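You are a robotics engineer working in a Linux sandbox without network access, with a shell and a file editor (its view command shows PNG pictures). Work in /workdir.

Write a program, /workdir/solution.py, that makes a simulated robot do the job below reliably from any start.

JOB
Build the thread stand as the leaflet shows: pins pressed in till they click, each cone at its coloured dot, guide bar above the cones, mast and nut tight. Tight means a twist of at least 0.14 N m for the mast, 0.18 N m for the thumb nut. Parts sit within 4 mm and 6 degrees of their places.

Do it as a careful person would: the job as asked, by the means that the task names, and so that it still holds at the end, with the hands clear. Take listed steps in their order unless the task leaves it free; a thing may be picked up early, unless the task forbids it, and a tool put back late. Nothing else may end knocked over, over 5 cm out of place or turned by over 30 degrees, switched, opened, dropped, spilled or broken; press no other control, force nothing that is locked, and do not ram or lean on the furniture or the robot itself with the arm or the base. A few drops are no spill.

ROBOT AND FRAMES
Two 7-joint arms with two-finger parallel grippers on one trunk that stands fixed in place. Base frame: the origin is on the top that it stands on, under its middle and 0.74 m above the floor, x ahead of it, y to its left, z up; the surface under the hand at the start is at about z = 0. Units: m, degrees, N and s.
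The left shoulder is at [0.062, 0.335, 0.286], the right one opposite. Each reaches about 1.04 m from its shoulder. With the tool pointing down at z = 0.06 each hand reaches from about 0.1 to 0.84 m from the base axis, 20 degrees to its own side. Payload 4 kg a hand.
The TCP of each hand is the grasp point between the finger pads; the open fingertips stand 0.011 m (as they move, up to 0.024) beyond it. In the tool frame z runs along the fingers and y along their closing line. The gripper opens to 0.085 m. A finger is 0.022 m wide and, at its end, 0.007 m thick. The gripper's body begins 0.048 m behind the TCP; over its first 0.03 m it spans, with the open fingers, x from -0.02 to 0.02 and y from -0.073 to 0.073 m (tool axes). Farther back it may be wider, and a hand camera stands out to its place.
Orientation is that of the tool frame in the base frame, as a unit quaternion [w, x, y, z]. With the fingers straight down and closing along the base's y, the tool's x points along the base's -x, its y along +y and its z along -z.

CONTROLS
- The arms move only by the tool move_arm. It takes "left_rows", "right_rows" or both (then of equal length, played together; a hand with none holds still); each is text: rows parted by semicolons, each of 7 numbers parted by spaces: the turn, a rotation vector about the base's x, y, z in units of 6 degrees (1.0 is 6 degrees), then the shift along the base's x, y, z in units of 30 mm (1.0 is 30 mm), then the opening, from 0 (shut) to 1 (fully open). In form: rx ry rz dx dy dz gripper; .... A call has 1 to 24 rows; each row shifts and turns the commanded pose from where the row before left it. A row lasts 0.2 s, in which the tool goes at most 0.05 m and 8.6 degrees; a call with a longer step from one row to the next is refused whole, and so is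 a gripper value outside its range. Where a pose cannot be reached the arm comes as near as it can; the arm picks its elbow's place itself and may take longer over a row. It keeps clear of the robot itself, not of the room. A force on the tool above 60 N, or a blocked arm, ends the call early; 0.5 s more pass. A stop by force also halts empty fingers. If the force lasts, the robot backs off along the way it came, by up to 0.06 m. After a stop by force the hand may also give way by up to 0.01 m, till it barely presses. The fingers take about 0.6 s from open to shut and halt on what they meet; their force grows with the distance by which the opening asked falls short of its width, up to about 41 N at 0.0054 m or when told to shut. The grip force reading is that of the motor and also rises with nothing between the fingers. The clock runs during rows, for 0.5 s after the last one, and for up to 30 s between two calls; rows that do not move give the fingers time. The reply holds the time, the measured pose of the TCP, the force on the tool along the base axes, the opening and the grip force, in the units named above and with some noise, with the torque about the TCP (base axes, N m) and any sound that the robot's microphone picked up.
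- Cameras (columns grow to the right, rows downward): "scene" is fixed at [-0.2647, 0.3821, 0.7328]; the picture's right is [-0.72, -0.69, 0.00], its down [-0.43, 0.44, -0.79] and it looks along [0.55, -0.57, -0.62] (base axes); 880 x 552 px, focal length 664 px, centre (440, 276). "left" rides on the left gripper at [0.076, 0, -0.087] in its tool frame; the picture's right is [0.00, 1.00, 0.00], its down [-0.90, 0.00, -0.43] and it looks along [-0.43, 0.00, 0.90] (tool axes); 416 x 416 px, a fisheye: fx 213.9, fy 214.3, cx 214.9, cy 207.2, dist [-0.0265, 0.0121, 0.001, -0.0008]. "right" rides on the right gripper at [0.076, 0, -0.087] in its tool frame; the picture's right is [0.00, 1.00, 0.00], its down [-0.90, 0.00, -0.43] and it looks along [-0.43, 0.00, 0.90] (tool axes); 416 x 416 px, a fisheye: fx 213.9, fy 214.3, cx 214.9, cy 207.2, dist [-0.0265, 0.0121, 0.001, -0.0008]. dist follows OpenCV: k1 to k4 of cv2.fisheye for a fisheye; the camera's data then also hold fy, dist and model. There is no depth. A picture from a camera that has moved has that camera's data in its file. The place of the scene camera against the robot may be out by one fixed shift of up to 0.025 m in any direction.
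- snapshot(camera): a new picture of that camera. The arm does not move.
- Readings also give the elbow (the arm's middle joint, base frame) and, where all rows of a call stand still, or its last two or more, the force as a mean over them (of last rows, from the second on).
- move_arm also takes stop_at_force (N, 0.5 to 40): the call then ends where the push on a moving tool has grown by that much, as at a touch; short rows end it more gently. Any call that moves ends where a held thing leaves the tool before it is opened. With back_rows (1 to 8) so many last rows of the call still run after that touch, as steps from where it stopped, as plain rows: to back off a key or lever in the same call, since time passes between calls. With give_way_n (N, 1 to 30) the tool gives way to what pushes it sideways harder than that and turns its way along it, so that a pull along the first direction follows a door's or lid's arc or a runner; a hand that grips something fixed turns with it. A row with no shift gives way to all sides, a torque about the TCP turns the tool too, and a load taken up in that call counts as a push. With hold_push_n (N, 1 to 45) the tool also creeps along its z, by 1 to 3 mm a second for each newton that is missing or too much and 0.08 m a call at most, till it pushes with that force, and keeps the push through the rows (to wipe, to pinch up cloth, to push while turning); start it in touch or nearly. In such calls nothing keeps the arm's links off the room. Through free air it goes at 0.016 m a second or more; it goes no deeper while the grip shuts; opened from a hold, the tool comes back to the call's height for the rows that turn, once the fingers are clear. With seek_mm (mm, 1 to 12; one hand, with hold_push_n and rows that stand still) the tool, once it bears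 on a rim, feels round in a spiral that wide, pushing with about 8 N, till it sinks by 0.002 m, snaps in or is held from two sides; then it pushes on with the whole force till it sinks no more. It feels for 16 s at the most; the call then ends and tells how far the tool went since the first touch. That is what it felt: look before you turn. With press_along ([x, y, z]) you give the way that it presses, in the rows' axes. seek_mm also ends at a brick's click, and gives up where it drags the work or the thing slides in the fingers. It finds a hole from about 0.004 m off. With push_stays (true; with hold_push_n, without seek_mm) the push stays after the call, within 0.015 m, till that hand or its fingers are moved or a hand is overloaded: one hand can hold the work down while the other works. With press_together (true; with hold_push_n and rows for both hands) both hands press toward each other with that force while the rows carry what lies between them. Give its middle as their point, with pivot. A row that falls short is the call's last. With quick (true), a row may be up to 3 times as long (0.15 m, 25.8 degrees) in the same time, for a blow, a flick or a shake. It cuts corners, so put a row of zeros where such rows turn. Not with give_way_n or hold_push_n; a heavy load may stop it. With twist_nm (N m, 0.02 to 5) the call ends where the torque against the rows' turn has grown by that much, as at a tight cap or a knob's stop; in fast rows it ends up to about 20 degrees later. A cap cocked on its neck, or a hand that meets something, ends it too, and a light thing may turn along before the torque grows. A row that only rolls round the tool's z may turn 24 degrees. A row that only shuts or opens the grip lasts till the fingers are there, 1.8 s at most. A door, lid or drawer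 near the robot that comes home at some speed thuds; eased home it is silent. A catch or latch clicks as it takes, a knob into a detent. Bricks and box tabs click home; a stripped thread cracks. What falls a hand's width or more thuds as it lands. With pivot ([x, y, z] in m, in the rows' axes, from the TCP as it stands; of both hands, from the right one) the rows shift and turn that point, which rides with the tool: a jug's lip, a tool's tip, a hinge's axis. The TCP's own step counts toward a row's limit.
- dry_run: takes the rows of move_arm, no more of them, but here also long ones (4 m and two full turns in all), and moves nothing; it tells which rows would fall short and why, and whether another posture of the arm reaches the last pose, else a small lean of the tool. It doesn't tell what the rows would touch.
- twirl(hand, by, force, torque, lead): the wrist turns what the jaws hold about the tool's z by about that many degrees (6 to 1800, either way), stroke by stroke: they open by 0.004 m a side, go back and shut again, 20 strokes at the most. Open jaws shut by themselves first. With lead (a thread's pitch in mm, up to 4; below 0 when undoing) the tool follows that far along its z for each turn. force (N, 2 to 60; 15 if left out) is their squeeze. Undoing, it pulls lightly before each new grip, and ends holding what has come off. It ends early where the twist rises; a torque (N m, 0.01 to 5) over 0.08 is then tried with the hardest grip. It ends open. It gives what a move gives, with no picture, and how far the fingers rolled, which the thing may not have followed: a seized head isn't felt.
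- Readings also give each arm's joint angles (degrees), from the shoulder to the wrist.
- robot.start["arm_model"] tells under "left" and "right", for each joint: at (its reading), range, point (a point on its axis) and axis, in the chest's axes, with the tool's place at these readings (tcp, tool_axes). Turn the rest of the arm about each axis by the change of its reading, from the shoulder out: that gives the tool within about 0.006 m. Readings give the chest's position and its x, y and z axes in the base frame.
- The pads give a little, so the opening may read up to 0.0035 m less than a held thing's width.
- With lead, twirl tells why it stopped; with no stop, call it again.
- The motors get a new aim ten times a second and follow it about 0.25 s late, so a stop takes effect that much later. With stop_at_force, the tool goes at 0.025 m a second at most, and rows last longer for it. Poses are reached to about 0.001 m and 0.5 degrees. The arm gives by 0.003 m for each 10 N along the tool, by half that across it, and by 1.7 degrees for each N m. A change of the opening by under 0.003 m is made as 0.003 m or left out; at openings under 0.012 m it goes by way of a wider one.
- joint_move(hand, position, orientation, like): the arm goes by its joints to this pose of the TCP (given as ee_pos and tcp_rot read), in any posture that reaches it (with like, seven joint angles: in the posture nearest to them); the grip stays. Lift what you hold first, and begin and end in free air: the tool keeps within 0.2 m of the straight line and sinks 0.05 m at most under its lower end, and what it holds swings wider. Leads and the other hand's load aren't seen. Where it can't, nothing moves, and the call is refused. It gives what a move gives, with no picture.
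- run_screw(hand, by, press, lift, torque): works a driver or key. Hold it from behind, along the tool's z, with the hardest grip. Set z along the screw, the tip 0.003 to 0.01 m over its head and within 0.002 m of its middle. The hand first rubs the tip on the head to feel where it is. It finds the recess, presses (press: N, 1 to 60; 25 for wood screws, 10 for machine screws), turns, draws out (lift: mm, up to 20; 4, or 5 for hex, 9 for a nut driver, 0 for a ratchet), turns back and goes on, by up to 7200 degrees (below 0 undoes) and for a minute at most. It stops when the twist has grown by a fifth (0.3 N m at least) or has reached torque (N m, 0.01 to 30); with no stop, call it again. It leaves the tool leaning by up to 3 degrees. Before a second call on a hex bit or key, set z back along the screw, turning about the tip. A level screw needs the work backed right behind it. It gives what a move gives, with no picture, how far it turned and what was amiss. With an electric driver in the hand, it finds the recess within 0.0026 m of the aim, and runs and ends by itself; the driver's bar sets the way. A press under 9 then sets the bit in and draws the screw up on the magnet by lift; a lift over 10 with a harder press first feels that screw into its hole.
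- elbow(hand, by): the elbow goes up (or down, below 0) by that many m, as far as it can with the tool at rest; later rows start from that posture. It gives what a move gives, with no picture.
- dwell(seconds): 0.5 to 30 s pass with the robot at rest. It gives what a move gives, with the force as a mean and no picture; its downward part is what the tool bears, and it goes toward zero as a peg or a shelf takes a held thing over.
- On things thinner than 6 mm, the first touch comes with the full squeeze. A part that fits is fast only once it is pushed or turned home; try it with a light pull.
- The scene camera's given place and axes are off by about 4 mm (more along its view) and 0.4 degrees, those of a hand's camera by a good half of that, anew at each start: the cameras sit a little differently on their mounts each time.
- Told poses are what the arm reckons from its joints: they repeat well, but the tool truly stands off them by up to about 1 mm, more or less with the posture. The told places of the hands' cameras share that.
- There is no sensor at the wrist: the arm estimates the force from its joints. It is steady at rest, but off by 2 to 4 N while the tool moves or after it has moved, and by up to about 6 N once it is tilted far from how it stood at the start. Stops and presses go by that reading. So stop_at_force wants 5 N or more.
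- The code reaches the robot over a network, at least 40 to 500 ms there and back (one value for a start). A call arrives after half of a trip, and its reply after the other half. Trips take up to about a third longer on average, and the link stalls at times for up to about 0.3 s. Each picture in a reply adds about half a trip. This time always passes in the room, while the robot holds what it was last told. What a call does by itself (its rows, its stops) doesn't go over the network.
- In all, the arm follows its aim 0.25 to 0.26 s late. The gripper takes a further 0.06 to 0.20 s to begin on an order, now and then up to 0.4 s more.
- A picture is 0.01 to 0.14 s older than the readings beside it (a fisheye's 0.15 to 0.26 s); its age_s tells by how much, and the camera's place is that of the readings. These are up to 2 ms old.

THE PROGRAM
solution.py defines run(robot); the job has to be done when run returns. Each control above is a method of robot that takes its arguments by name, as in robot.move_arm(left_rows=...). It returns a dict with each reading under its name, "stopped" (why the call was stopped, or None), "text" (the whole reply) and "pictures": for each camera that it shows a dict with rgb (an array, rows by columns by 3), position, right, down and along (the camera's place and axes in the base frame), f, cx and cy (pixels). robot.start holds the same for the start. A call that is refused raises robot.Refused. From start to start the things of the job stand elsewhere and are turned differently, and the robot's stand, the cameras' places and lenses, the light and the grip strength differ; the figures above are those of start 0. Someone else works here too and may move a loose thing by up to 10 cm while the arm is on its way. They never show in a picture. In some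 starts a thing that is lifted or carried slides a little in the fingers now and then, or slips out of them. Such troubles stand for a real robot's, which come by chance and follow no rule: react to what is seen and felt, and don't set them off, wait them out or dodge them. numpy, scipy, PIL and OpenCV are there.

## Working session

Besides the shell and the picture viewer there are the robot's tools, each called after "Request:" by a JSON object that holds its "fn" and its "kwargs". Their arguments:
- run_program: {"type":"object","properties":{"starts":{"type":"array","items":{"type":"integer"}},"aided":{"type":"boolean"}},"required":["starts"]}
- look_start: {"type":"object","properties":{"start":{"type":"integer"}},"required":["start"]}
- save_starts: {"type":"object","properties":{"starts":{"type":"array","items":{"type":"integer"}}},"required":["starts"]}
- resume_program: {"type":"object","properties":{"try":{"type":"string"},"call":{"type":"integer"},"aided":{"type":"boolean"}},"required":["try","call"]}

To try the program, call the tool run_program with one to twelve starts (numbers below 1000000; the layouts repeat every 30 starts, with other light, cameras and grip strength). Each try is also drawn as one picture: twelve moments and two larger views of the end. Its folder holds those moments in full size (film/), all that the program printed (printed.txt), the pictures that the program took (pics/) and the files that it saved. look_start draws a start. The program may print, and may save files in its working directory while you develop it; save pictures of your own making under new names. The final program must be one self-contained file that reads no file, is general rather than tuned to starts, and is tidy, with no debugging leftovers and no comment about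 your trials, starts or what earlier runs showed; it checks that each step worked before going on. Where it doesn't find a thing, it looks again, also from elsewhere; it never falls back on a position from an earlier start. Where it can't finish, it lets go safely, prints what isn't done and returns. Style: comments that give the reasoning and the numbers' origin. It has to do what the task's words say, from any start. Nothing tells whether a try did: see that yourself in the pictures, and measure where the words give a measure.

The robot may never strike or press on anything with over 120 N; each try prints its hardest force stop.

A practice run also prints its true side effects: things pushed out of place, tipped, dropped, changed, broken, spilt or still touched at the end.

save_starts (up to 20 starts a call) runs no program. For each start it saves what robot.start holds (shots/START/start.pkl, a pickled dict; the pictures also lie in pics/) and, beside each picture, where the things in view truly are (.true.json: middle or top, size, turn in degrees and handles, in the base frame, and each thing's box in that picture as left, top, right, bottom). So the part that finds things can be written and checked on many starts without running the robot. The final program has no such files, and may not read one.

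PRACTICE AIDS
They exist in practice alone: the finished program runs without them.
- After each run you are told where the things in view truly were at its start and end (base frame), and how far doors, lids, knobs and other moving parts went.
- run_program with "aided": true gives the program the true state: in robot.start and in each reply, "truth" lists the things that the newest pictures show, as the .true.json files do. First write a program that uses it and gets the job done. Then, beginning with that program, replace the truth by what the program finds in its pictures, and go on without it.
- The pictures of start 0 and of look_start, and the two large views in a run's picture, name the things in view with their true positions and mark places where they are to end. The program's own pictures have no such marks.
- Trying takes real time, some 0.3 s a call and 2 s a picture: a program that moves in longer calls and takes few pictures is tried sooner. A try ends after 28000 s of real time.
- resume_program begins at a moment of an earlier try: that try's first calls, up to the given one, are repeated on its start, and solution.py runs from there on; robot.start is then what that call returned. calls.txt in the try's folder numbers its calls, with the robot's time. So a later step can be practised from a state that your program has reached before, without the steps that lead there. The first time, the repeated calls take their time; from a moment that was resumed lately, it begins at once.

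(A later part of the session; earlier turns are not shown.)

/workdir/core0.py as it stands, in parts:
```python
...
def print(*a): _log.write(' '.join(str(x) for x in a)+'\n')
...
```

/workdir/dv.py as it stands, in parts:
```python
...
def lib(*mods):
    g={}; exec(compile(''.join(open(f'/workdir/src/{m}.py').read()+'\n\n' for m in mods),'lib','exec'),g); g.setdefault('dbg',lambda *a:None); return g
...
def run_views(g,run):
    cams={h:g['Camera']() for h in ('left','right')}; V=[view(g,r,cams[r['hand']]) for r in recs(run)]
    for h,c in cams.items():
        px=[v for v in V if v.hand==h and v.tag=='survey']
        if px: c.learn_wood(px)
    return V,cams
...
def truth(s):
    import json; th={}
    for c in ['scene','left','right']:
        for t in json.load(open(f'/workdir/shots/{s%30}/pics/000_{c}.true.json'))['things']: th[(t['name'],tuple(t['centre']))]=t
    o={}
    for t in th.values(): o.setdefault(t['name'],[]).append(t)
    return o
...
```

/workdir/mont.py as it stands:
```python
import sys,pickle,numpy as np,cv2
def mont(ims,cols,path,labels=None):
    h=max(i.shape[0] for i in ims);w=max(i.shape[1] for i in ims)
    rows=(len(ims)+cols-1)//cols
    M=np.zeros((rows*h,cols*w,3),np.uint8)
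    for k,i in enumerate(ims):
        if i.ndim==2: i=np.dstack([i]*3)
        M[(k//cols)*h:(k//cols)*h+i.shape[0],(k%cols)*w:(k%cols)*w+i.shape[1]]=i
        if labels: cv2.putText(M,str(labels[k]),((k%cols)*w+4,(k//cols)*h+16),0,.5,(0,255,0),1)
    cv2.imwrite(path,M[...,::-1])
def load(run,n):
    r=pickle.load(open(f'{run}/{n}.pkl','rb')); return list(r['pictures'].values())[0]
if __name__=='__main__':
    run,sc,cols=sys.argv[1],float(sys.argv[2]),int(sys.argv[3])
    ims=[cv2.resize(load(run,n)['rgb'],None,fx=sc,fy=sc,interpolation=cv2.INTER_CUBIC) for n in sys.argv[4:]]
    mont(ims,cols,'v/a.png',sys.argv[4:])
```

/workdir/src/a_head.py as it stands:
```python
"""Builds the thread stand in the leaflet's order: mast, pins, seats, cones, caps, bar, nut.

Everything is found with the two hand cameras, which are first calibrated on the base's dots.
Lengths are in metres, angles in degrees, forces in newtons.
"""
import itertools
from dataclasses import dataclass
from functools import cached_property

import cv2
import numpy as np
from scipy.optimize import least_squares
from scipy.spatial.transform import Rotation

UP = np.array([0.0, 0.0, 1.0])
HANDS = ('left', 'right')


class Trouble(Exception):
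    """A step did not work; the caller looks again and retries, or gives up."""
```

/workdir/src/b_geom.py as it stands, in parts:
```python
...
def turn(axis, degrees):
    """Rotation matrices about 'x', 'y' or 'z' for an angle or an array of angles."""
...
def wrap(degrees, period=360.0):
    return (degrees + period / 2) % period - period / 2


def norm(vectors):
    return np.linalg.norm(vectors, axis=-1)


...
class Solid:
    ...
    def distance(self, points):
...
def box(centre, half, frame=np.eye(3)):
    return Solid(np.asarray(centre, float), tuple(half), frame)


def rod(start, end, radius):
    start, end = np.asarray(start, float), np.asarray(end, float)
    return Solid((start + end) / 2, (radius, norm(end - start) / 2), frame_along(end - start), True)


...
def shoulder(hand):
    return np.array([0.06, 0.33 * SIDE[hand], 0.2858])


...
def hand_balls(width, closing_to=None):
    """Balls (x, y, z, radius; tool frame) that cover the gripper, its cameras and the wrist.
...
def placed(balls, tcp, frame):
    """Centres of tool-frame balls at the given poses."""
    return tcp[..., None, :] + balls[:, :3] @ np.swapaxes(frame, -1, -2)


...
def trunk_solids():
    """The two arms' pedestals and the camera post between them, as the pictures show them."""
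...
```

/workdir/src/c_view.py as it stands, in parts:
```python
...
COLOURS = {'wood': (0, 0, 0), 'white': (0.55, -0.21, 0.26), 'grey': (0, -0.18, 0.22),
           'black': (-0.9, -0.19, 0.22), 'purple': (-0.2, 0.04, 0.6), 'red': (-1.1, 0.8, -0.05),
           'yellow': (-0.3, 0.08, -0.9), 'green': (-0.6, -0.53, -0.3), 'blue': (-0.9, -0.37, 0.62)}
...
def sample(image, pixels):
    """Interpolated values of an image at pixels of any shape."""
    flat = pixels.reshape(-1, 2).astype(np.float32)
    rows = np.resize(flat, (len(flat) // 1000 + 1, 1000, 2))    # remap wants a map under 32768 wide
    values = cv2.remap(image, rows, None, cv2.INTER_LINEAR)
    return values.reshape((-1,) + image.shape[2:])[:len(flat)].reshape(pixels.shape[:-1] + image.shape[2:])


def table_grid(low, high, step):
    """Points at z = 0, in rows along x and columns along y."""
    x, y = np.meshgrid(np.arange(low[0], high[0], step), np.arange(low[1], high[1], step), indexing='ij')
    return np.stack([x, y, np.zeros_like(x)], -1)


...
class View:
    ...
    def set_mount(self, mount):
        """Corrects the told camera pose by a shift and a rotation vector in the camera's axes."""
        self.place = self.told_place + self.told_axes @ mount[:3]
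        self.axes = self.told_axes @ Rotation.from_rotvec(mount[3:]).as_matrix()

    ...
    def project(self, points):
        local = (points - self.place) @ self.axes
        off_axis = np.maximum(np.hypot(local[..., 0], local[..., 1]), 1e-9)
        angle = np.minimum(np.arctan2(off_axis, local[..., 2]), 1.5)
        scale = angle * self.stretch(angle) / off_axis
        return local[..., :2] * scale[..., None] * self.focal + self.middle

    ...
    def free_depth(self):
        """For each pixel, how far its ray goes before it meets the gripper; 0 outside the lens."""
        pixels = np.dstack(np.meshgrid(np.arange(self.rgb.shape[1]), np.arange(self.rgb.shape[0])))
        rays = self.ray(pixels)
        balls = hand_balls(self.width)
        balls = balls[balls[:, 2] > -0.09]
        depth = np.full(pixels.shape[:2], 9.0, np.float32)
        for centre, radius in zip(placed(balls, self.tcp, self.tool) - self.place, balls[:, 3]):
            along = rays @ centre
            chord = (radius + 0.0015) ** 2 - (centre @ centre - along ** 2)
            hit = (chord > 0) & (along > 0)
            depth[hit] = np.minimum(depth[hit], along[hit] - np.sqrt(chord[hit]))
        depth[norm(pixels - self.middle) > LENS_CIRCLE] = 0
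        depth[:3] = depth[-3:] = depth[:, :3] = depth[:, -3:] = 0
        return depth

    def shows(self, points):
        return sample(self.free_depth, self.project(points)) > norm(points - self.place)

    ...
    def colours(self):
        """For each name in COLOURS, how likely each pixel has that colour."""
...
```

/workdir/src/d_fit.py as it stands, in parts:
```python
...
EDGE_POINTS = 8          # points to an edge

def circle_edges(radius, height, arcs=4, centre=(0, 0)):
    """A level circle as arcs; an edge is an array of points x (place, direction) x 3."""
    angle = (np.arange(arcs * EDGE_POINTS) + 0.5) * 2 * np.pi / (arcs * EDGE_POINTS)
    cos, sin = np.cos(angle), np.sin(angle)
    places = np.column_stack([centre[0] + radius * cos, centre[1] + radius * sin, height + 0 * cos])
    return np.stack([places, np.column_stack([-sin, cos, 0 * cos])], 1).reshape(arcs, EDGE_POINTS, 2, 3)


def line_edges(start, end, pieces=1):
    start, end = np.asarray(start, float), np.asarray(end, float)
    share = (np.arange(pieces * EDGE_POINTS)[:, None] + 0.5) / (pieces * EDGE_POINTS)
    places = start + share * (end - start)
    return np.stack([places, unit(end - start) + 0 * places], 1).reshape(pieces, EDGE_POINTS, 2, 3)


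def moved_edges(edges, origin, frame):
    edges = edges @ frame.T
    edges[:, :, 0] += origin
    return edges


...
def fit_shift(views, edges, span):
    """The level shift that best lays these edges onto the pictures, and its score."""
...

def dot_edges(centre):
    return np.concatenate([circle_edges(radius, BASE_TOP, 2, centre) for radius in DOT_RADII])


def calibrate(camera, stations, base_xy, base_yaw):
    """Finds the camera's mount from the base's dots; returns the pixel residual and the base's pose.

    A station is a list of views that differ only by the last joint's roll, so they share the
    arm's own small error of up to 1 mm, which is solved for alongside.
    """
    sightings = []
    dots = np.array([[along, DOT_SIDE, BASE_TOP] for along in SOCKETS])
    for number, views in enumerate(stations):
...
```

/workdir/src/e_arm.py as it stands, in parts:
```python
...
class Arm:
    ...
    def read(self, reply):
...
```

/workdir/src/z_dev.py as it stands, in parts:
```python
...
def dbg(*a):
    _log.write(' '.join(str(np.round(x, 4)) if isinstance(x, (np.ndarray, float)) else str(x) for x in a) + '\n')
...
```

View /workdir/v/a.png

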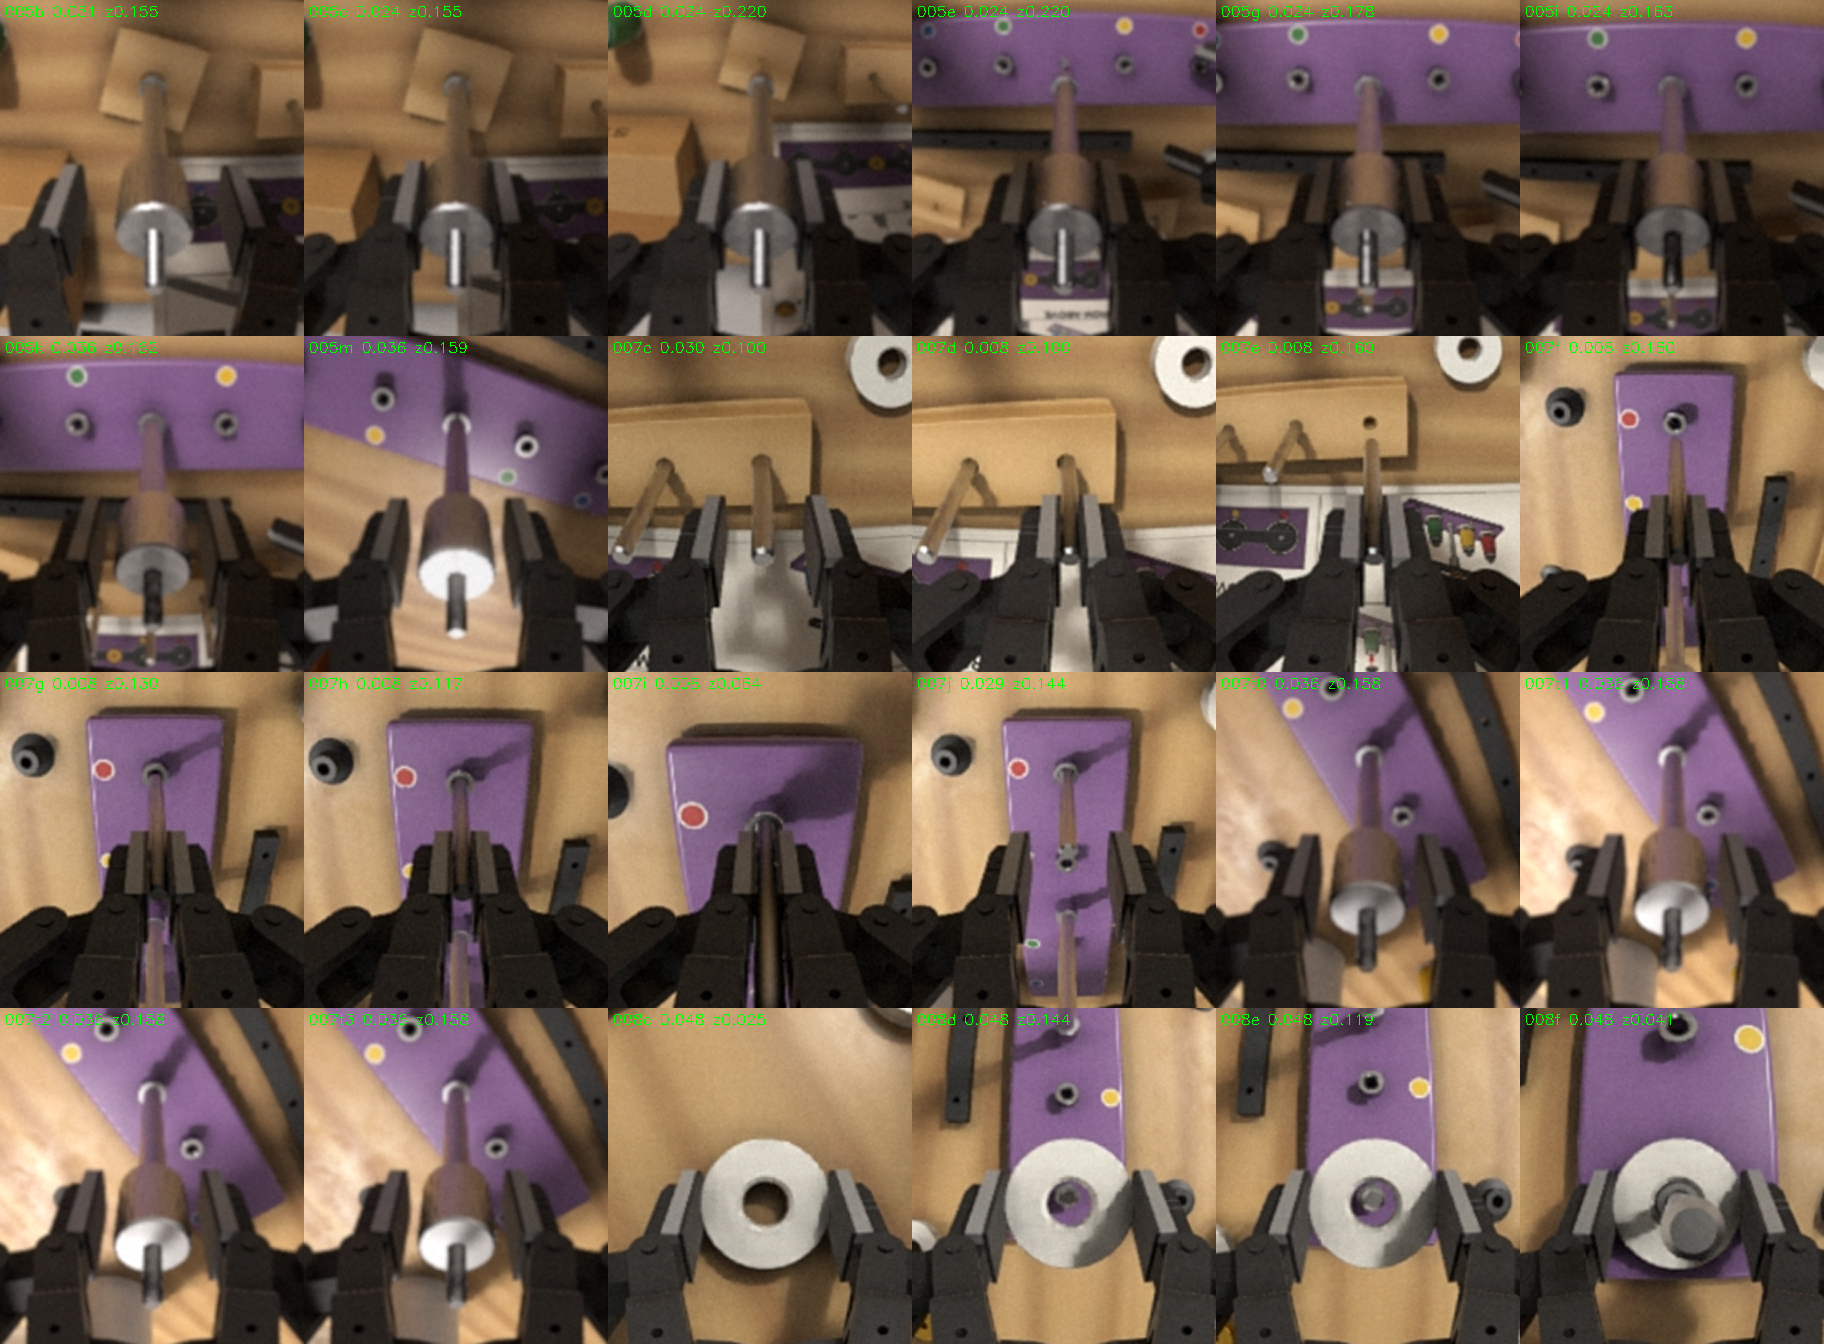

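```bash
cd /workdir; cat > src/b2_parts.py <<'E'
# ---------------------------------------------------------------- the kit
# All sizes were measured in the hand cameras' pictures or felt with the fingers.

BASE_HALF = (0.155, 0.0425)
BASE_TOP = 0.016
SOCKETS = (-0.122, -0.052, 0.052, 0.122)      # along the base
SOCKET_TOP = 0.027
DOT_SIDE = -0.032                             # each socket's dot lies this far across the base
PIN_SPACING = 0.05                            # in the block that the pins come in
PIN_FOOT, MAST_FOOT = 0.005, 0.012            # heights at which they stand in their holders
LEAFLET_HALF = 0.18
CONE_COLOURS = ('red', 'yellow', 'green', 'blue')


@dataclass(frozen=True)
class Kind:
    name: str
    body: tuple      # stacked cylinders: (radius, lower end, upper end) from the part's foot
    rims: tuple      # circles that show as edges: (radius, height)
    width: float     # where it is gripped
    low: float       # the fingertips stay this far above its foot
    mid: float       # the height on its axis that lies on the pads' middle line
    tilts: tuple     # leans of the tool with which it can be fitted, the best first
    entry: float     # height of its foot above the table where it meets its pin, stud or socket
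    rest: float      # and where it comes to bear, before any pressing or screwing

    @property
    def height(self):
        return self.body[-1][2]


LEANS = (0, 12, -12, 24, -24, 36)
MAST = Kind('mast', ((0.009, 0, 0.004), (0.006, 0.004, 0.116), (0.0125, 0.116, 0.15), (0.003, 0.15, 0.172)),
            ((0.0125, 0.15), (0.009, 0.004)), 0.025, 0.128, 0.14, (0,), 0.030, 0.020)
PIN = Kind('pin', ((0.004, 0, 0.096),), ((0.0037, 0.0955),), 0.008, 0.066, 0.083, LEANS, SOCKET_TOP, 0.021)
# A seat goes 96 mm down its pin, which passes the palm only if the tool leans by 27 degrees or more.
SEAT = Kind('seat', ((0.024, 0, 0.013),), ((0.0235, 0.013), (0.009, 0.013)),
            0.048, 0.003, 0.016, (35, 30, 42), 0.112, BASE_TOP)
CONE = Kind('cone', ((0.021, 0, 0.021), (0.019, 0.021, 0.042), (0.017, 0.042, 0.055), (0.013, 0.055, 0.062)),
            ((0.013, 0.062), (0.0047, 0.062)), 0.038, 0.03, 0.046, LEANS, 0.112, 0.029)
CAP = Kind('cap', ((0.016, 0, 0.005), (0.0085, 0.005, 0.016)), ((0.016, 0.003), (0.0085, 0.016), (0.0043, 0.016)),
           0.017, 0.0065, 0.016, LEANS, 0.112, 0.091)
BAR = Kind('bar', ((0.009, 0, 0.012),), ((0.0035, 0.012),), 0.018, 0.003, 0.014, (0, 12, 24), 0.188, 0.166)
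NUT = Kind('nut', ((0.0135, 0, 0.016),), ((0.0135, 0.016), (0.003, 0.016)),
           0.027, 0.004, 0.014, (0,), 0.188, 0.184)
BAR_HALF = (0.138, 0.009, 0.006)


@dataclass(eq=False)
class Part:
    kind: Kind
    foot: np.ndarray
    frame: np.ndarray = field(default_factory=lambda: np.eye(3))
    colour: str = ''

    def at(self, point):
        return self.foot + self.frame @ point

    @property
    def yaw(self):
        return np.degrees(np.arctan2(self.frame[1, 0], self.frame[0, 0]))

    def solids(self):
        if self.kind is BAR:
            return [box(self.at(UP * BAR_HALF[2]), BAR_HALF, self.frame)]
        return [rod(self.at(UP * low), self.at(UP * high), radius) for radius, low, high in self.kind.body]

    def balls(self):
        """Balls (x, y, z, radius) that fill out the part."""
        if self.kind is BAR:
            balls = [(x, 0, 0.006, 0.01) for x in np.linspace(-0.13, 0.13, 15)]
        else:
            balls = [(0, 0, z, radius) for radius, low, high in self.kind.body
                     for z in np.linspace(low, high, int((high - low) / 0.015) + 3)[1:-1]]
        return np.array([[*self.at(ball[:3]), ball[3]] for ball in balls])


@dataclass
class Base:
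    middle: np.ndarray
    yaw: float

    def at(self, along, across=0.0, height=0.0):
        return self.middle + turn('z', self.yaw) @ [along, across, height]

    def solids(self):
        plate = box(self.at(0, 0, BASE_TOP / 2), (*BASE_HALF, BASE_TOP / 2), turn('z', self.yaw))
        sockets = [rod(self.at(along), self.at(along, 0, SOCKET_TOP), 0.008) for along in SOCKETS]
        return [plate, rod(self.at(0), self.at(0, 0, MAST.entry), 0.003)] + sockets
E
sed -i 's/^from dataclasses import dataclass/from dataclasses import dataclass, field/' src/a_head.py
cat > src/d2_find.py <<'E'
# ---------------------------------------------------------------- finding the parts

MAP_STEP = 0.002
MAP = table_grid((-0.08, -0.8), (0.66, 0.54), MAP_STEP)      # all of the table that the hands reach
NEUTRAL = ('white', 'grey', 'black')


class TableMap:
    """The colours of several views, laid onto levels above the table.

    A thing is sharp on the level of its own height, and a smear on the others.
    """

    def __init__(self, views):
        self.views, self.levels = views, {}

    def layers(self, names, height):
        """For each view, the likelihood of these colours and the view's weight."""
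        if height not in self.levels:
            points = MAP + height * UP
            self.levels[height] = [(view.project(points).astype(np.float32),
                                    np.float32(view.shows(points) / norm(points - view.place) ** 6))
                                   for view in self.views]
        found = [sample(sum(view.colours[name] for name in names), pixels)
                 for view, (pixels, _) in zip(self.views, self.levels[height])]
        return np.array(found), np.array([weight for _, weight in self.levels[height]])

    def mean(self, names, height):
        found, weights = self.layers(names, height)
        return (found * weights).sum(0) / (weights.sum(0) + 1)

    def agreed(self, names, height):
        """High only where at least two views, and all near ones, have these colours."""
        found, weights = self.layers(names, height)
        near = weights >= np.maximum(np.sort(weights, 0)[-2] / 3, 1)
        count = near.sum(0)
        return np.float32(np.exp((np.log(found + 0.03) * near).sum(0) / np.maximum(count, 1)) * (count > 1))


def share(image, inside, size):
    """The image's mean over the shape inside(x, y) around each place."""
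    offsets = np.arange(-round(size / MAP_STEP), round(size / MAP_STEP) + 1) * MAP_STEP
    kernel = inside(offsets[:, None], offsets[None, :]).astype(np.float32)
    return cv2.filter2D(image, -1, kernel / kernel.sum(), borderType=cv2.BORDER_REPLICATE)


def ring_share(image, inner, outer):
    return share(image, lambda x, y: (np.hypot(x, y) >= inner) & (np.hypot(x, y) <= outer), outer)


def best_turned(rate, yaws):
    """The place and yaw where rate(share_of) is highest; share_of takes shapes in the turned axes."""
    best = (-1, None, None)
    for yaw in yaws:
        cos, sin = np.cos(np.radians(yaw)), np.sin(np.radians(yaw))
        scores = rate(lambda image, inside, size: share(
            image, lambda x, y: inside(x * cos + y * sin, y * cos - x * sin), size))
        if scores.max() > best[0]:
            best = (scores.max(), MAP.reshape(-1, 3)[scores.argmax()].copy(), yaw)
    return best


def find_oblong(image, half, rim):
    """Score, middle and yaw of an oblong of that colour, with a rim that is not."""
    def within(grow):
        return lambda u, v: (abs(u) <= half[0] + grow) & (abs(v) <= half[1] + grow)

    def beside(u, v):
        return within(rim)(u, v) & (abs(v) > half[1] + 0.004)

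    def beyond(u, v):
        return (abs(v) <= half[1]) & (abs(u) > half[0] + 0.002) & (abs(u) <= half[0] + rim)

    def rate(share_of):
        size = np.hypot(half[0] + rim, half[1] + rim)
        return share_of(image, within(-0.002), size) * (
            1 - share_of(image, beside, size)) * (1 - 0.5 * share_of(image, beyond, size))
    rough = best_turned(rate, np.arange(0, 180, 4.0))[2]
    return best_turned(rate, rough + np.arange(-2.5, 2.6, 0.5))


def find_base(views):
    """The base, with its dots on the side that DOT_SIDE names; None if it is not in the views."""
    score, middle, yaw = find_oblong(TableMap(views).mean(('purple', 'blue'), BASE_TOP), BASE_HALF, 0.016)
    dbg('base', score, middle, yaw)  # dev
    if score < 0.45:
        return None

    def dot_score(base):
        return sum(fit_shift([view], dot_edges(view, base.at(along, DOT_SIDE, BASE_TOP)), 0.005)[1]
                   for view in views for along in SOCKETS)
    return max((Base(middle, wrap(yaw + half_turn)) for half_turn in (0, 180)), key=dot_score)


def read_dots(views, base):
    """The colour of each socket's dot: the order of the four colours that fits the close views best."""
    tints = []
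    for along in SOCKETS:
        centre = base.at(along, DOT_SIDE, BASE_TOP)
        points = circle_edges(0.002, centre)[:, :, 0].reshape(-1, 3)
        logs = np.median([np.log((sample(view.rgb, view.project(points)).mean(0) + 1) / view.camera.wood)
                          for view in views if view.shows(points).all()], 0)
        tints.append(logs[::2] - logs[1])
    return min(itertools.permutations(CONE_COLOURS), key=lambda order: sum(
        norm(tint - COLOURS[name][1:]) ** 2 for tint, name in zip(tints, order)))


def find_leaflet(table):
    """Middle and yaw of the leaflet's lower edge: paper beyond it, wood before it and at its ends."""
    paper = 1 - table.mean(('wood', 'yellow'), 0.0)
    white = table.mean(('white', 'grey'), 0.0)

    def rate(share_of):
        def band(image, near, far, start, end):
            return share_of(image, lambda u, v: (u > near) & (u < far) & (abs(v) >= start) & (abs(v) < end), 0.22)
        return (band(white, 0.002, 0.04, 0, LEAFLET_HALF) * (1 - band(paper, -0.016, -0.002, 0, LEAFLET_HALF))
                * (1 - 0.5 * band(paper, 0, 0.016, LEAFLET_HALF + 0.004, LEAFLET_HALF + 0.03)))
    score, middle, yaw = best_turned(rate, np.arange(-20, 21, 2.0))
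    dbg('leaflet', score, middle, yaw)  # dev
    return (middle, yaw) if score > 0.3 else None


def peaks(scores, count, least, apart):
    """Up to count places with a score of at least least, no nearer to each other than apart."""
    scores, found = scores.copy(), []
    while len(found) < count and scores.max() >= least:
        found.append(MAP.reshape(-1, 3)[scores.argmax()].copy())
        dbg('   peak', float(scores.max()), found[-1][:2])  # dev
        scores[norm(MAP - found[-1]) < apart] = 0
    dbg('   next', float(scores.max()), MAP.reshape(-1, 3)[scores.argmax()][:2])  # dev
    return found


def find_parts(table, wanted, taken):
    """The loose parts. wanted counts them by kind or cone colour; taken are solids where none can be."""
    parts, free = [], np.ones(MAP.shape[:2], bool)

    def block(solids, margin):
        for solid in solids:
            free[solid.distance(MAP + 0.006 * UP) < margin] = False

    def add(kind, scores, count, least, height=0.0, colour=''):
        dbg(kind.name, colour)  # dev
        for place in peaks(scores * free, count, least, 0.025):
            parts.append(Part(kind, place + height * UP, colour=colour))
            block(parts[-1].solids(), 0.008)

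    block(taken, 0.008)
    black = table.mean(('black',), 0.01)
    if wanted[BAR]:
        score, middle, yaw = find_oblong(black * free, BAR_HALF, 0.014)
        dbg('bar', score, middle, yaw)  # dev
        if score > 0.4:
            parts.append(Part(BAR, middle, turn('z', yaw)))
            block(parts[-1].solids(), 0.008)
    top = table.mean(('white', 'grey'), CONE.height)
    top = ring_share(top, 0.006, 0.011) * (1 - ring_share(top, 0.017, 0.022))
    for colour in CONE_COLOURS:
        thread = np.minimum(1, 3 * ring_share(table.mean((colour,), 0.025), 0, 0.019))
        add(CONE, top * thread, wanted[colour], 0.15, colour=colour)
    white = table.mean(('white', 'grey'), SEAT.height)
    add(SEAT, ring_share(white, 0.012, 0.021) * (1 - ring_share(white, 0.029, 0.036))
        * (1 - ring_share(white, 0, 0.006)), wanted[SEAT], 0.2)
    add(CAP, ring_share(black, 0, 0.012) * (1 - ring_share(black, 0.021, 0.027)) ** 3, wanted[CAP], 0.3)
    brass = table.mean(('yellow',), 0.01)
    add(NUT, ring_share(brass, 0.004, 0.011) * (1 - ring_share(brass, 0.019, 0.025)) ** 3
        * ring_share(1 - table.mean(('white',), 0.0), 0.019, 0.03), wanted[NUT], 0.3)
    # The steel mirrors the table, so only its level top faces show: as grey spots against the wood.
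    if wanted[MAST]:
        height = MAST_FOOT + MAST.rims[0][1]
        add(MAST, ring_share(table.agreed(NEUTRAL, height), 0, 0.011) * ring_share(
            table.mean(('wood', 'yellow'), height), 0.016, 0.024), 1, 0.15, MAST_FOOT)
    if wanted[PIN]:
        height = PIN_FOOT + PIN.height
        add(PIN, ring_share(table.agreed(NEUTRAL, height), 0, 0.003) * ring_share(
            table.mean(('wood', 'yellow'), height), 0.007, 0.012), wanted[PIN], 0.1, PIN_FOOT)
    return parts
E
python3 - <<'E'
s=open('/workdir/src/d_fit.py').read()
i=s.index('def circle_edges'); j=s.index('def line_edges')
s=s[:i]+'''def circle_edges(radius, centre, arcs=4):
    """A level circle as arcs; an edge is an array of points x (place, direction) x 3."""
    angle = (np.arange(arcs * EDGE_POINTS) + 0.5) * 2 * np.pi / (arcs * EDGE_POINTS)
    cos, sin, zero = np.cos(angle), np.sin(angle), 0 * angle
    places = centre + radius * np.column_stack([cos, sin, zero])
    return np.stack([places, np.column_stack([-sin, cos, zero])], 1).reshape(arcs, EDGE_POINTS, 2, 3)


'''+s[j:]
i=s.index('def dot_edges'); j=s.index('def calibrate')
s=s[:i]+'''def ring_edges(view, centre, half_width):
    """Both sides of a bright ring of 6.2 mm radius; blur keeps them at least 1.2 pixels from its middle."""
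    half_width = max(half_width, 1.2 * norm(centre - view.place) / view.focal[0])
    return np.concatenate([circle_edges(0.0062 + side * half_width, centre, 2) for side in (-1, 1)])


def dot_edges(view, centre):
    return ring_edges(view, centre, 0.0009)


def socket_edges(view, centre):
    return ring_edges(view, centre, 0.002)


'''+s[j:]
i=s.index('def calibrate')
s=s[:i]+'''def calibrate(camera, stations, base):
    """Finds the camera's mount from the base's dots and sockets; returns the base as it then sees it.

    A station is a list of views that differ only by the last joint's roll, so they share the
    arm's own small error of up to 1 mm, which is solved for alongside.
    """
    marks = [(dot_edges, (along, DOT_SIDE, BASE_TOP)) for along in SOCKETS]
    marks += [(socket_edges, (along, 0, SOCKET_TOP)) for along in SOCKETS]
    sightings = []
    for number, views in enumerate(stations):
        for view in views:
            seen = [(edges(view, base.at(*mark)), mark) for edges, mark in marks]
            seen = [(edges, mark) for edges, mark in seen if view.shows(edges[:, :, 0]).all()
                    and norm(base.at(*mark) - view.place) < 0.45]
            if len(seen) < 3:
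                continue
            # The whole pattern is laid on first, so that no mark is taken for its neighbour.
            common, _ = fit_shift([view], np.concatenate([edges for edges, _ in seen]), 0.012)
            for edges, mark in seen:
                shift, score = fit_shift([view], moved_edges(edges, common, np.eye(3)), 0.003)
                if score > 0.25:
                    sightings.append((number, view, mark, view.project(base.at(*mark) + common + shift)))
    if len(sightings) < 20:
        raise Trouble("too few of the base's marks are in view to calibrate the camera")

    def residuals(unknowns):
        mount, errors = unknowns[:6], unknowns[9:].reshape(-1, 6)
        trial = Base(np.append(unknowns[6:8], 0), unknowns[8])
        for view in itertools.chain(*stations):
            view.set_mount(mount)
        misses = []
        for number, view, mark, pixel in sightings:
            point = trial.at(*mark)
            point = point + errors[number, :3] + np.cross(errors[number, 3:], point - view.tcp)
            misses.append((view.project(point) - pixel) / 0.2)
        # The priors are the errors' stated sizes: 2.5 mm and 0.3 degrees for the mount.
        priors = [mount / np.repeat([0.0025, 0.005], 3), (errors / np.repeat([5e-4, 1e-3], 3)).ravel()]
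        return np.concatenate(misses + priors)
    start = np.r_[camera.mount, base.middle[:2], base.yaw, np.zeros(6 * len(stations))]
    fit = least_squares(residuals, start, loss='soft_l1', x_scale='jac', ftol=1e-4)
    misses = norm(residuals(fit.x)[:2 * len(sightings)].reshape(-1, 2)) * 0.2
    dbg('calib', len(sightings), 'miss', np.percentile(misses, [50, 90, 100]).round(2), 'mount', (fit.x[:3] * 1000).round(2), np.degrees(fit.x[3:6]).round(2), 'base', fit.x[6:9], 'err', (fit.x[9:].reshape(-1, 6)[:2] * 1000).round(1).tolist())  # dev
    if np.median(misses) > 0.7:
        raise Trouble('the views of the base do not agree with each other')
    camera.mount = fit.x[:6]
    return Base(np.append(fit.x[6:8], 0), fit.x[8])
'''
open('/workdir/src/d_fit.py','w').write(s)
s=open('/workdir/src/c_view.py').read()
s=s.replace('''        balls = hand_balls(self.width)
        balls = balls[balls[:, 2] > -0.09]
        depth = np.full(pixels.shape[:2], 9.0, np.float32)
        for centre, radius in zip(placed(balls, self.tcp, self.tool) - self.place, balls[:, 3]):
''','''        balls = hand_balls(self.width)
        balls = balls[balls[:, 2] > -0.09]
        balls[:, :3] = placed(balls, self.tcp, self.tool)
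        depth = np.full(pixels.shape[:2], 9.0, np.float32)
        for *centre, radius in [*balls, *trunk_balls()]:
            centre = centre - self.place
''').replace("before it meets the gripper;","before it meets the robot;")
open('/workdir/src/c_view.py','w').write(s)
s=open('/workdir/src/b_geom.py').read()
s+='''

def trunk_balls():
    """The same, roughly, as balls: for what they hide from a camera."""
    balls = [(0, 0, 0.03, 0.05), (0, 0, 0.08, 0.04)] + [(x, 0, 0.14, 0.028) for x in (-0.06, -0.02, 0.02, 0.05)]
    return balls + [(*shoulder(hand)[:2], z, 0.046) for hand in HANDS for z in np.arange(0.03, 0.32, 0.04)]
'''
open('/workdir/src/b_geom.py','w').write(s)
E
cat > /tmp/det.py <<'E'
import sys,time,collections; sys.path.insert(0,'/workdir')
from dv import *
g=lib('a_head','b_geom','b2_parts','c_view','d_fit','d2_find'); L=[]
g['dbg']=lambda *a:print(*[np.round(x,3) if isinstance(x,(float,np.floating,np.ndarray)) else x for x in a],end=' |' if str(a[0]).strip() not in('next','base','calib','leaflet','bar') else '\n')
globals().update({k:v for k,v in g.items() if k not in('__builtins__','view')})
ims=[]
for run in sys.argv[1:]:
    s=int(run.split('start')[1]); V,cams=run_views(g,run); T=truth(s); t=time.time()
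    R=[v for v in V if v.hand=='right']; base=find_base([v for v in R if v.tag=='survey']); print(T['thread stand base'][0]['centre'],T['thread stand base'][0]['yaw'],base.yaw,time.time()-t)
    st=[[v for v in R if v.tag=='cal0.27'],[v for v in R if v.tag=='cal0.13']]+[[v] for v in R if v.tag=='survey']
    base=calibrate(cams['right'],st,base); print(read_dots(st[1],base),time.time()-t)
    tb=TableMap([v for v in V if v.tag=='survey']); lf=find_leaflet(tb)
    w=collections.Counter({BAR:1,SEAT:4,CAP:4,NUT:1,MAST:1,PIN:4,**{c:1 for c in CONE_COLOURS}})
    F=turn('z',lf[1]); P=find_parts(tb,w,trunk_solids()+base.solids()+[box(lf[0]+F@[.1,0,0],(.1,.18,.1),F)]); print(time.time()-t)
    names={'seat':'cone seat','cone':'thread cone','cap':'spool cap','bar':'guide bar','mast':'mast','pin':'spool pin'}
    print([(p.kind.name,round(1000*min(norm(p.foot[:2]-t['centre'][:2]) for t in T[names[p.kind.name]]))) for p in P if p.kind is not NUT])
    v=tb.views; w=np.array([x[1] for x in tb.levels[0.0]]); im=(sum(sample(a.rgb/a.camera.wood*[170,135,90],b[0])*b[1][...,None] for a,b in zip(v,tb.levels[0.0]))/(w.sum(0)[...,None]+1)).clip(0,255).astype(np.uint8)
    ims.append(im[::-1,::-1])
mont(ims,2,'v/a.png')
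E
python3 /tmp/det.py runs/012_start1 runs/012_start2 runs/012_start22
```

```text
base 0.941 [ 0.314 -0.148  0.   ] 88.5
[0.319, -0.148, 0.015] -92.0 -91.5 1.3408799171447754
calib 80 miss [0.17 0.35 0.5 ] mount [-0.96  1.09  3.87] [-0.15 -0.01  0.18] base [  0.318  -0.149 -91.915] err [[-0.0, -0.0, -0.1, -0.6, -0.0, 0.1], [0.4, 0.2, 0.1, -1.7, 0.1, -0.7]]
('red', 'yellow', 'green', 'blue') 3.050394296646118
leaflet 0.65 [ 0.518 -0.04   0.   ] -2.0
bar 0.88 [ 0.394 -0.206  0.   ] 89.0
cone red |   peak 0.964 [ 0.384 -0.502] |   next 0.036 [ 0.548 -0.338]
cone yellow |   peak 0.811 [ 0.198 -0.296] |   next 0.369 [ 0.55  -0.782]
cone green |   peak 0.919 [ 0.458 -0.34 ] |   next 0.092 [ 0.434 -0.332]
cone blue |   peak 0.871 [ 0.286 -0.408] |   next 0.225 [ 0.57 -0.23]
seat  |   peak 0.822 [0.168 0.086] |   peak 0.794 [ 0.188 -0.052] |   peak 0.777 [ 0.204 -0.138] |   peak 0.695 [ 0.124 -0.134] |   next 0.303 [-0.03  0.33]
cap  |   peak 0.846 [0.174 0.158] |   peak 0.823 [0.324 0.158] |   peak 0.818 [0.246 0.164] |   peak 0.777 [0.258 0.048] |   next 0.278 [0.612 0.382]
nut  |   peak 0.943 [0.468 0.068] |   next 0.263 [ 0.642 -0.62 ]
mast  |   peak 0.613 [ 0.456 -0.27 ] |   next 0.587 [ 0.356 -0.51 ]
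pin  |   peak 0.779 [ 0.458 -0.068] |   peak 0.733 [ 0.456 -0.018] |   peak 0.696 [ 0.46  -0.118] |   peak 0.666 [ 0.462 -0.168] |   next 0.523 [ 0.214 -0.552]
6.99375581741333
[('bar', 2), ('cone', 2), ('cone', 1), ('cone', 4), ('cone', 1), ('seat', 3), ('seat', 1), ('seat', 0), ('seat', 1), ('cap', 3), ('cap', 4), ('cap', 1), ('cap', 1), ('mast', 2), ('pin', 51), ('pin', 2), ('pin', 101), ('pin', 151)]
base 0.926 [0.214 0.012 0.   ] 64.5
[0.213, 0.018, 0.015] 64.0 64.5 1.3075034618377686
calib 68 miss [0.22 0.4  0.77] mount [ 2.15  1.87 -3.1 ] [ 0.06 -0.06 -0.01] base [2.1300e-01 1.9000e-02 6.4396e+01] err [[-0.0, 0.2, -0.0, 0.4, 0.0, 0.5], [-0.2, 0.2, 0.1, 1.8, -0.5, -0.7]]
('red', 'yellow', 'green', 'blue') 2.8258919715881348
leaflet 0.696 [0.52  0.114 0.   ] -2.0
bar 0.877 [ 0.382 -0.09   0.   ] 91.0
cone red |   peak 0.955 [ 0.254 -0.408] |   next 0.05 [ 0.254 -0.434]
cone yellow |   peak 0.929 [ 0.286 -0.188] |   next 0.422 [ 0.56  -0.654]
cone green |   peak 0.939 [ 0.42 -0.27] |   next 0.197 [ 0.596 -0.704]
cone blue |   peak 0.829 [ 0.21  -0.228] |   next 0.325 [ 0.162 -0.666]
seat  |   peak 0.852 [0.234 0.25 ] |   peak 0.802 [0.33  0.236] |   peak 0.779 [0.088 0.232] |   peak 0.769 [0.326 0.314] |   next 0.32 [-0.03  0.33]
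cap  |   peak 0.878 [0.464 0.326] |   peak 0.872 [0.418 0.248] |   peak 0.847 [0.166 0.368] |   peak 0.841 [0.364 0.156] |   next 0.491 [ 0.598 -0.698]
nut  |   peak 0.923 [0.484 0.232] |   next 0.239 [ 0.53  -0.376]
mast  |   peak 0.846 [0.276 0.238] |   next 0.73 [ 0.446 -0.158]
pin  |   peak 0.791 [0.438 0.152] |   peak 0.733 [0.46  0.054] |   peak 0.714 [0.45  0.104] |   peak 0.514 [0.43  0.298] |   next 0.507 [ 0.43  -0.708]
6.519268751144409
[('bar', 2), ('cone', 1), ('cone', 0), ('cone', 0), ('cone', 1), ('seat', 2), ('seat', 2), ('seat', 3), ('seat', 2), ('cap', 4), ('cap', 4), ('cap', 2), ('cap', 2), ('mast', 431), ('pin', 1), ('pin', 101), ('pin', 50), ('pin', 145)]
base 0.942 [ 0.216 -0.284  0.   ] 84.0
[0.219, -0.282, 0.015] 84.0 84.0 1.2641677856445312
calib 80 miss [0.18 0.4  0.55] mount [1.82 2.56 3.27] [-0.13  0.15 -0.04] base [ 0.219 -0.282 84.139] err [[-0.1, 0.0, -0.0, 0.1, 0.1, -0.2], [0.1, -0.2, 0.3, 0.4, 0.2, -0.2]]
('red', 'yellow', 'green', 'blue') 2.672309398651123
leaflet 0.558 [0.512 0.054 0.   ] -2.0
bar 0.717 [ 0.374 -0.184  0.   ] 87.5
cone red |   peak 0.948 [ 0.286 -0.486] |   next 0.088 [0.658 0.246]
cone yellow |   peak 0.88 [ 0.318 -0.28 ] |   next 0.376 [ 0.542 -0.72 ]
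cone green |   peak 0.946 [ 0.378 -0.44 ] |   next 0.211 [0.49 0.06]
cone blue |   peak 0.883 [ 0.366 -0.376] |   next 0.21 [ 0.14  -0.778]
seat  |   peak 0.83 [0.138 0.132] |   peak 0.807 [0.306 0.206] |   peak 0.737 [0.33  0.116] |   peak 0.694 [ 0.18  -0.044] |   next 0.342 [ 0.122 -0.784]
cap  |   peak 0.576 [ 0.27 -0.08] |   peak 0.531 [ 0.302 -0.026] |   peak 0.515 [0.47  0.238] |   peak 0.481 [0.248 0.038] |   next 0.368 [ 0.084 -0.776]
nut  |   peak 0.877 [0.43 0.1 ] |   next 0.343 [-0.012  0.06 ]
mast  |   peak 0.849 [ 0.446 -0.238] |   next 0.604 [ 0.356 -0.464]
pin  |   peak 0.664 [ 0.438 -0.12 ] |   peak 0.625 [ 0.438 -0.07 ] |   peak 0.62 [ 0.44 -0.02] |   peak 0.499 [ 0.224 -0.526] |   next 0.493 [ 0.214 -0.55 ]
6.356372356414795
[('bar', 1), ('cone', 1), ('cone', 1), ('cone', 1), ('cone', 1), ('seat', 1), ('seat', 1), ('seat', 2), ('seat', 1), ('cap', 2), ('cap', 1), ('cap', 1), ('cap', 3), ('mast', 1), ('pin', 150), ('pin', 100), ('pin', 50), ('pin', 596)]
```

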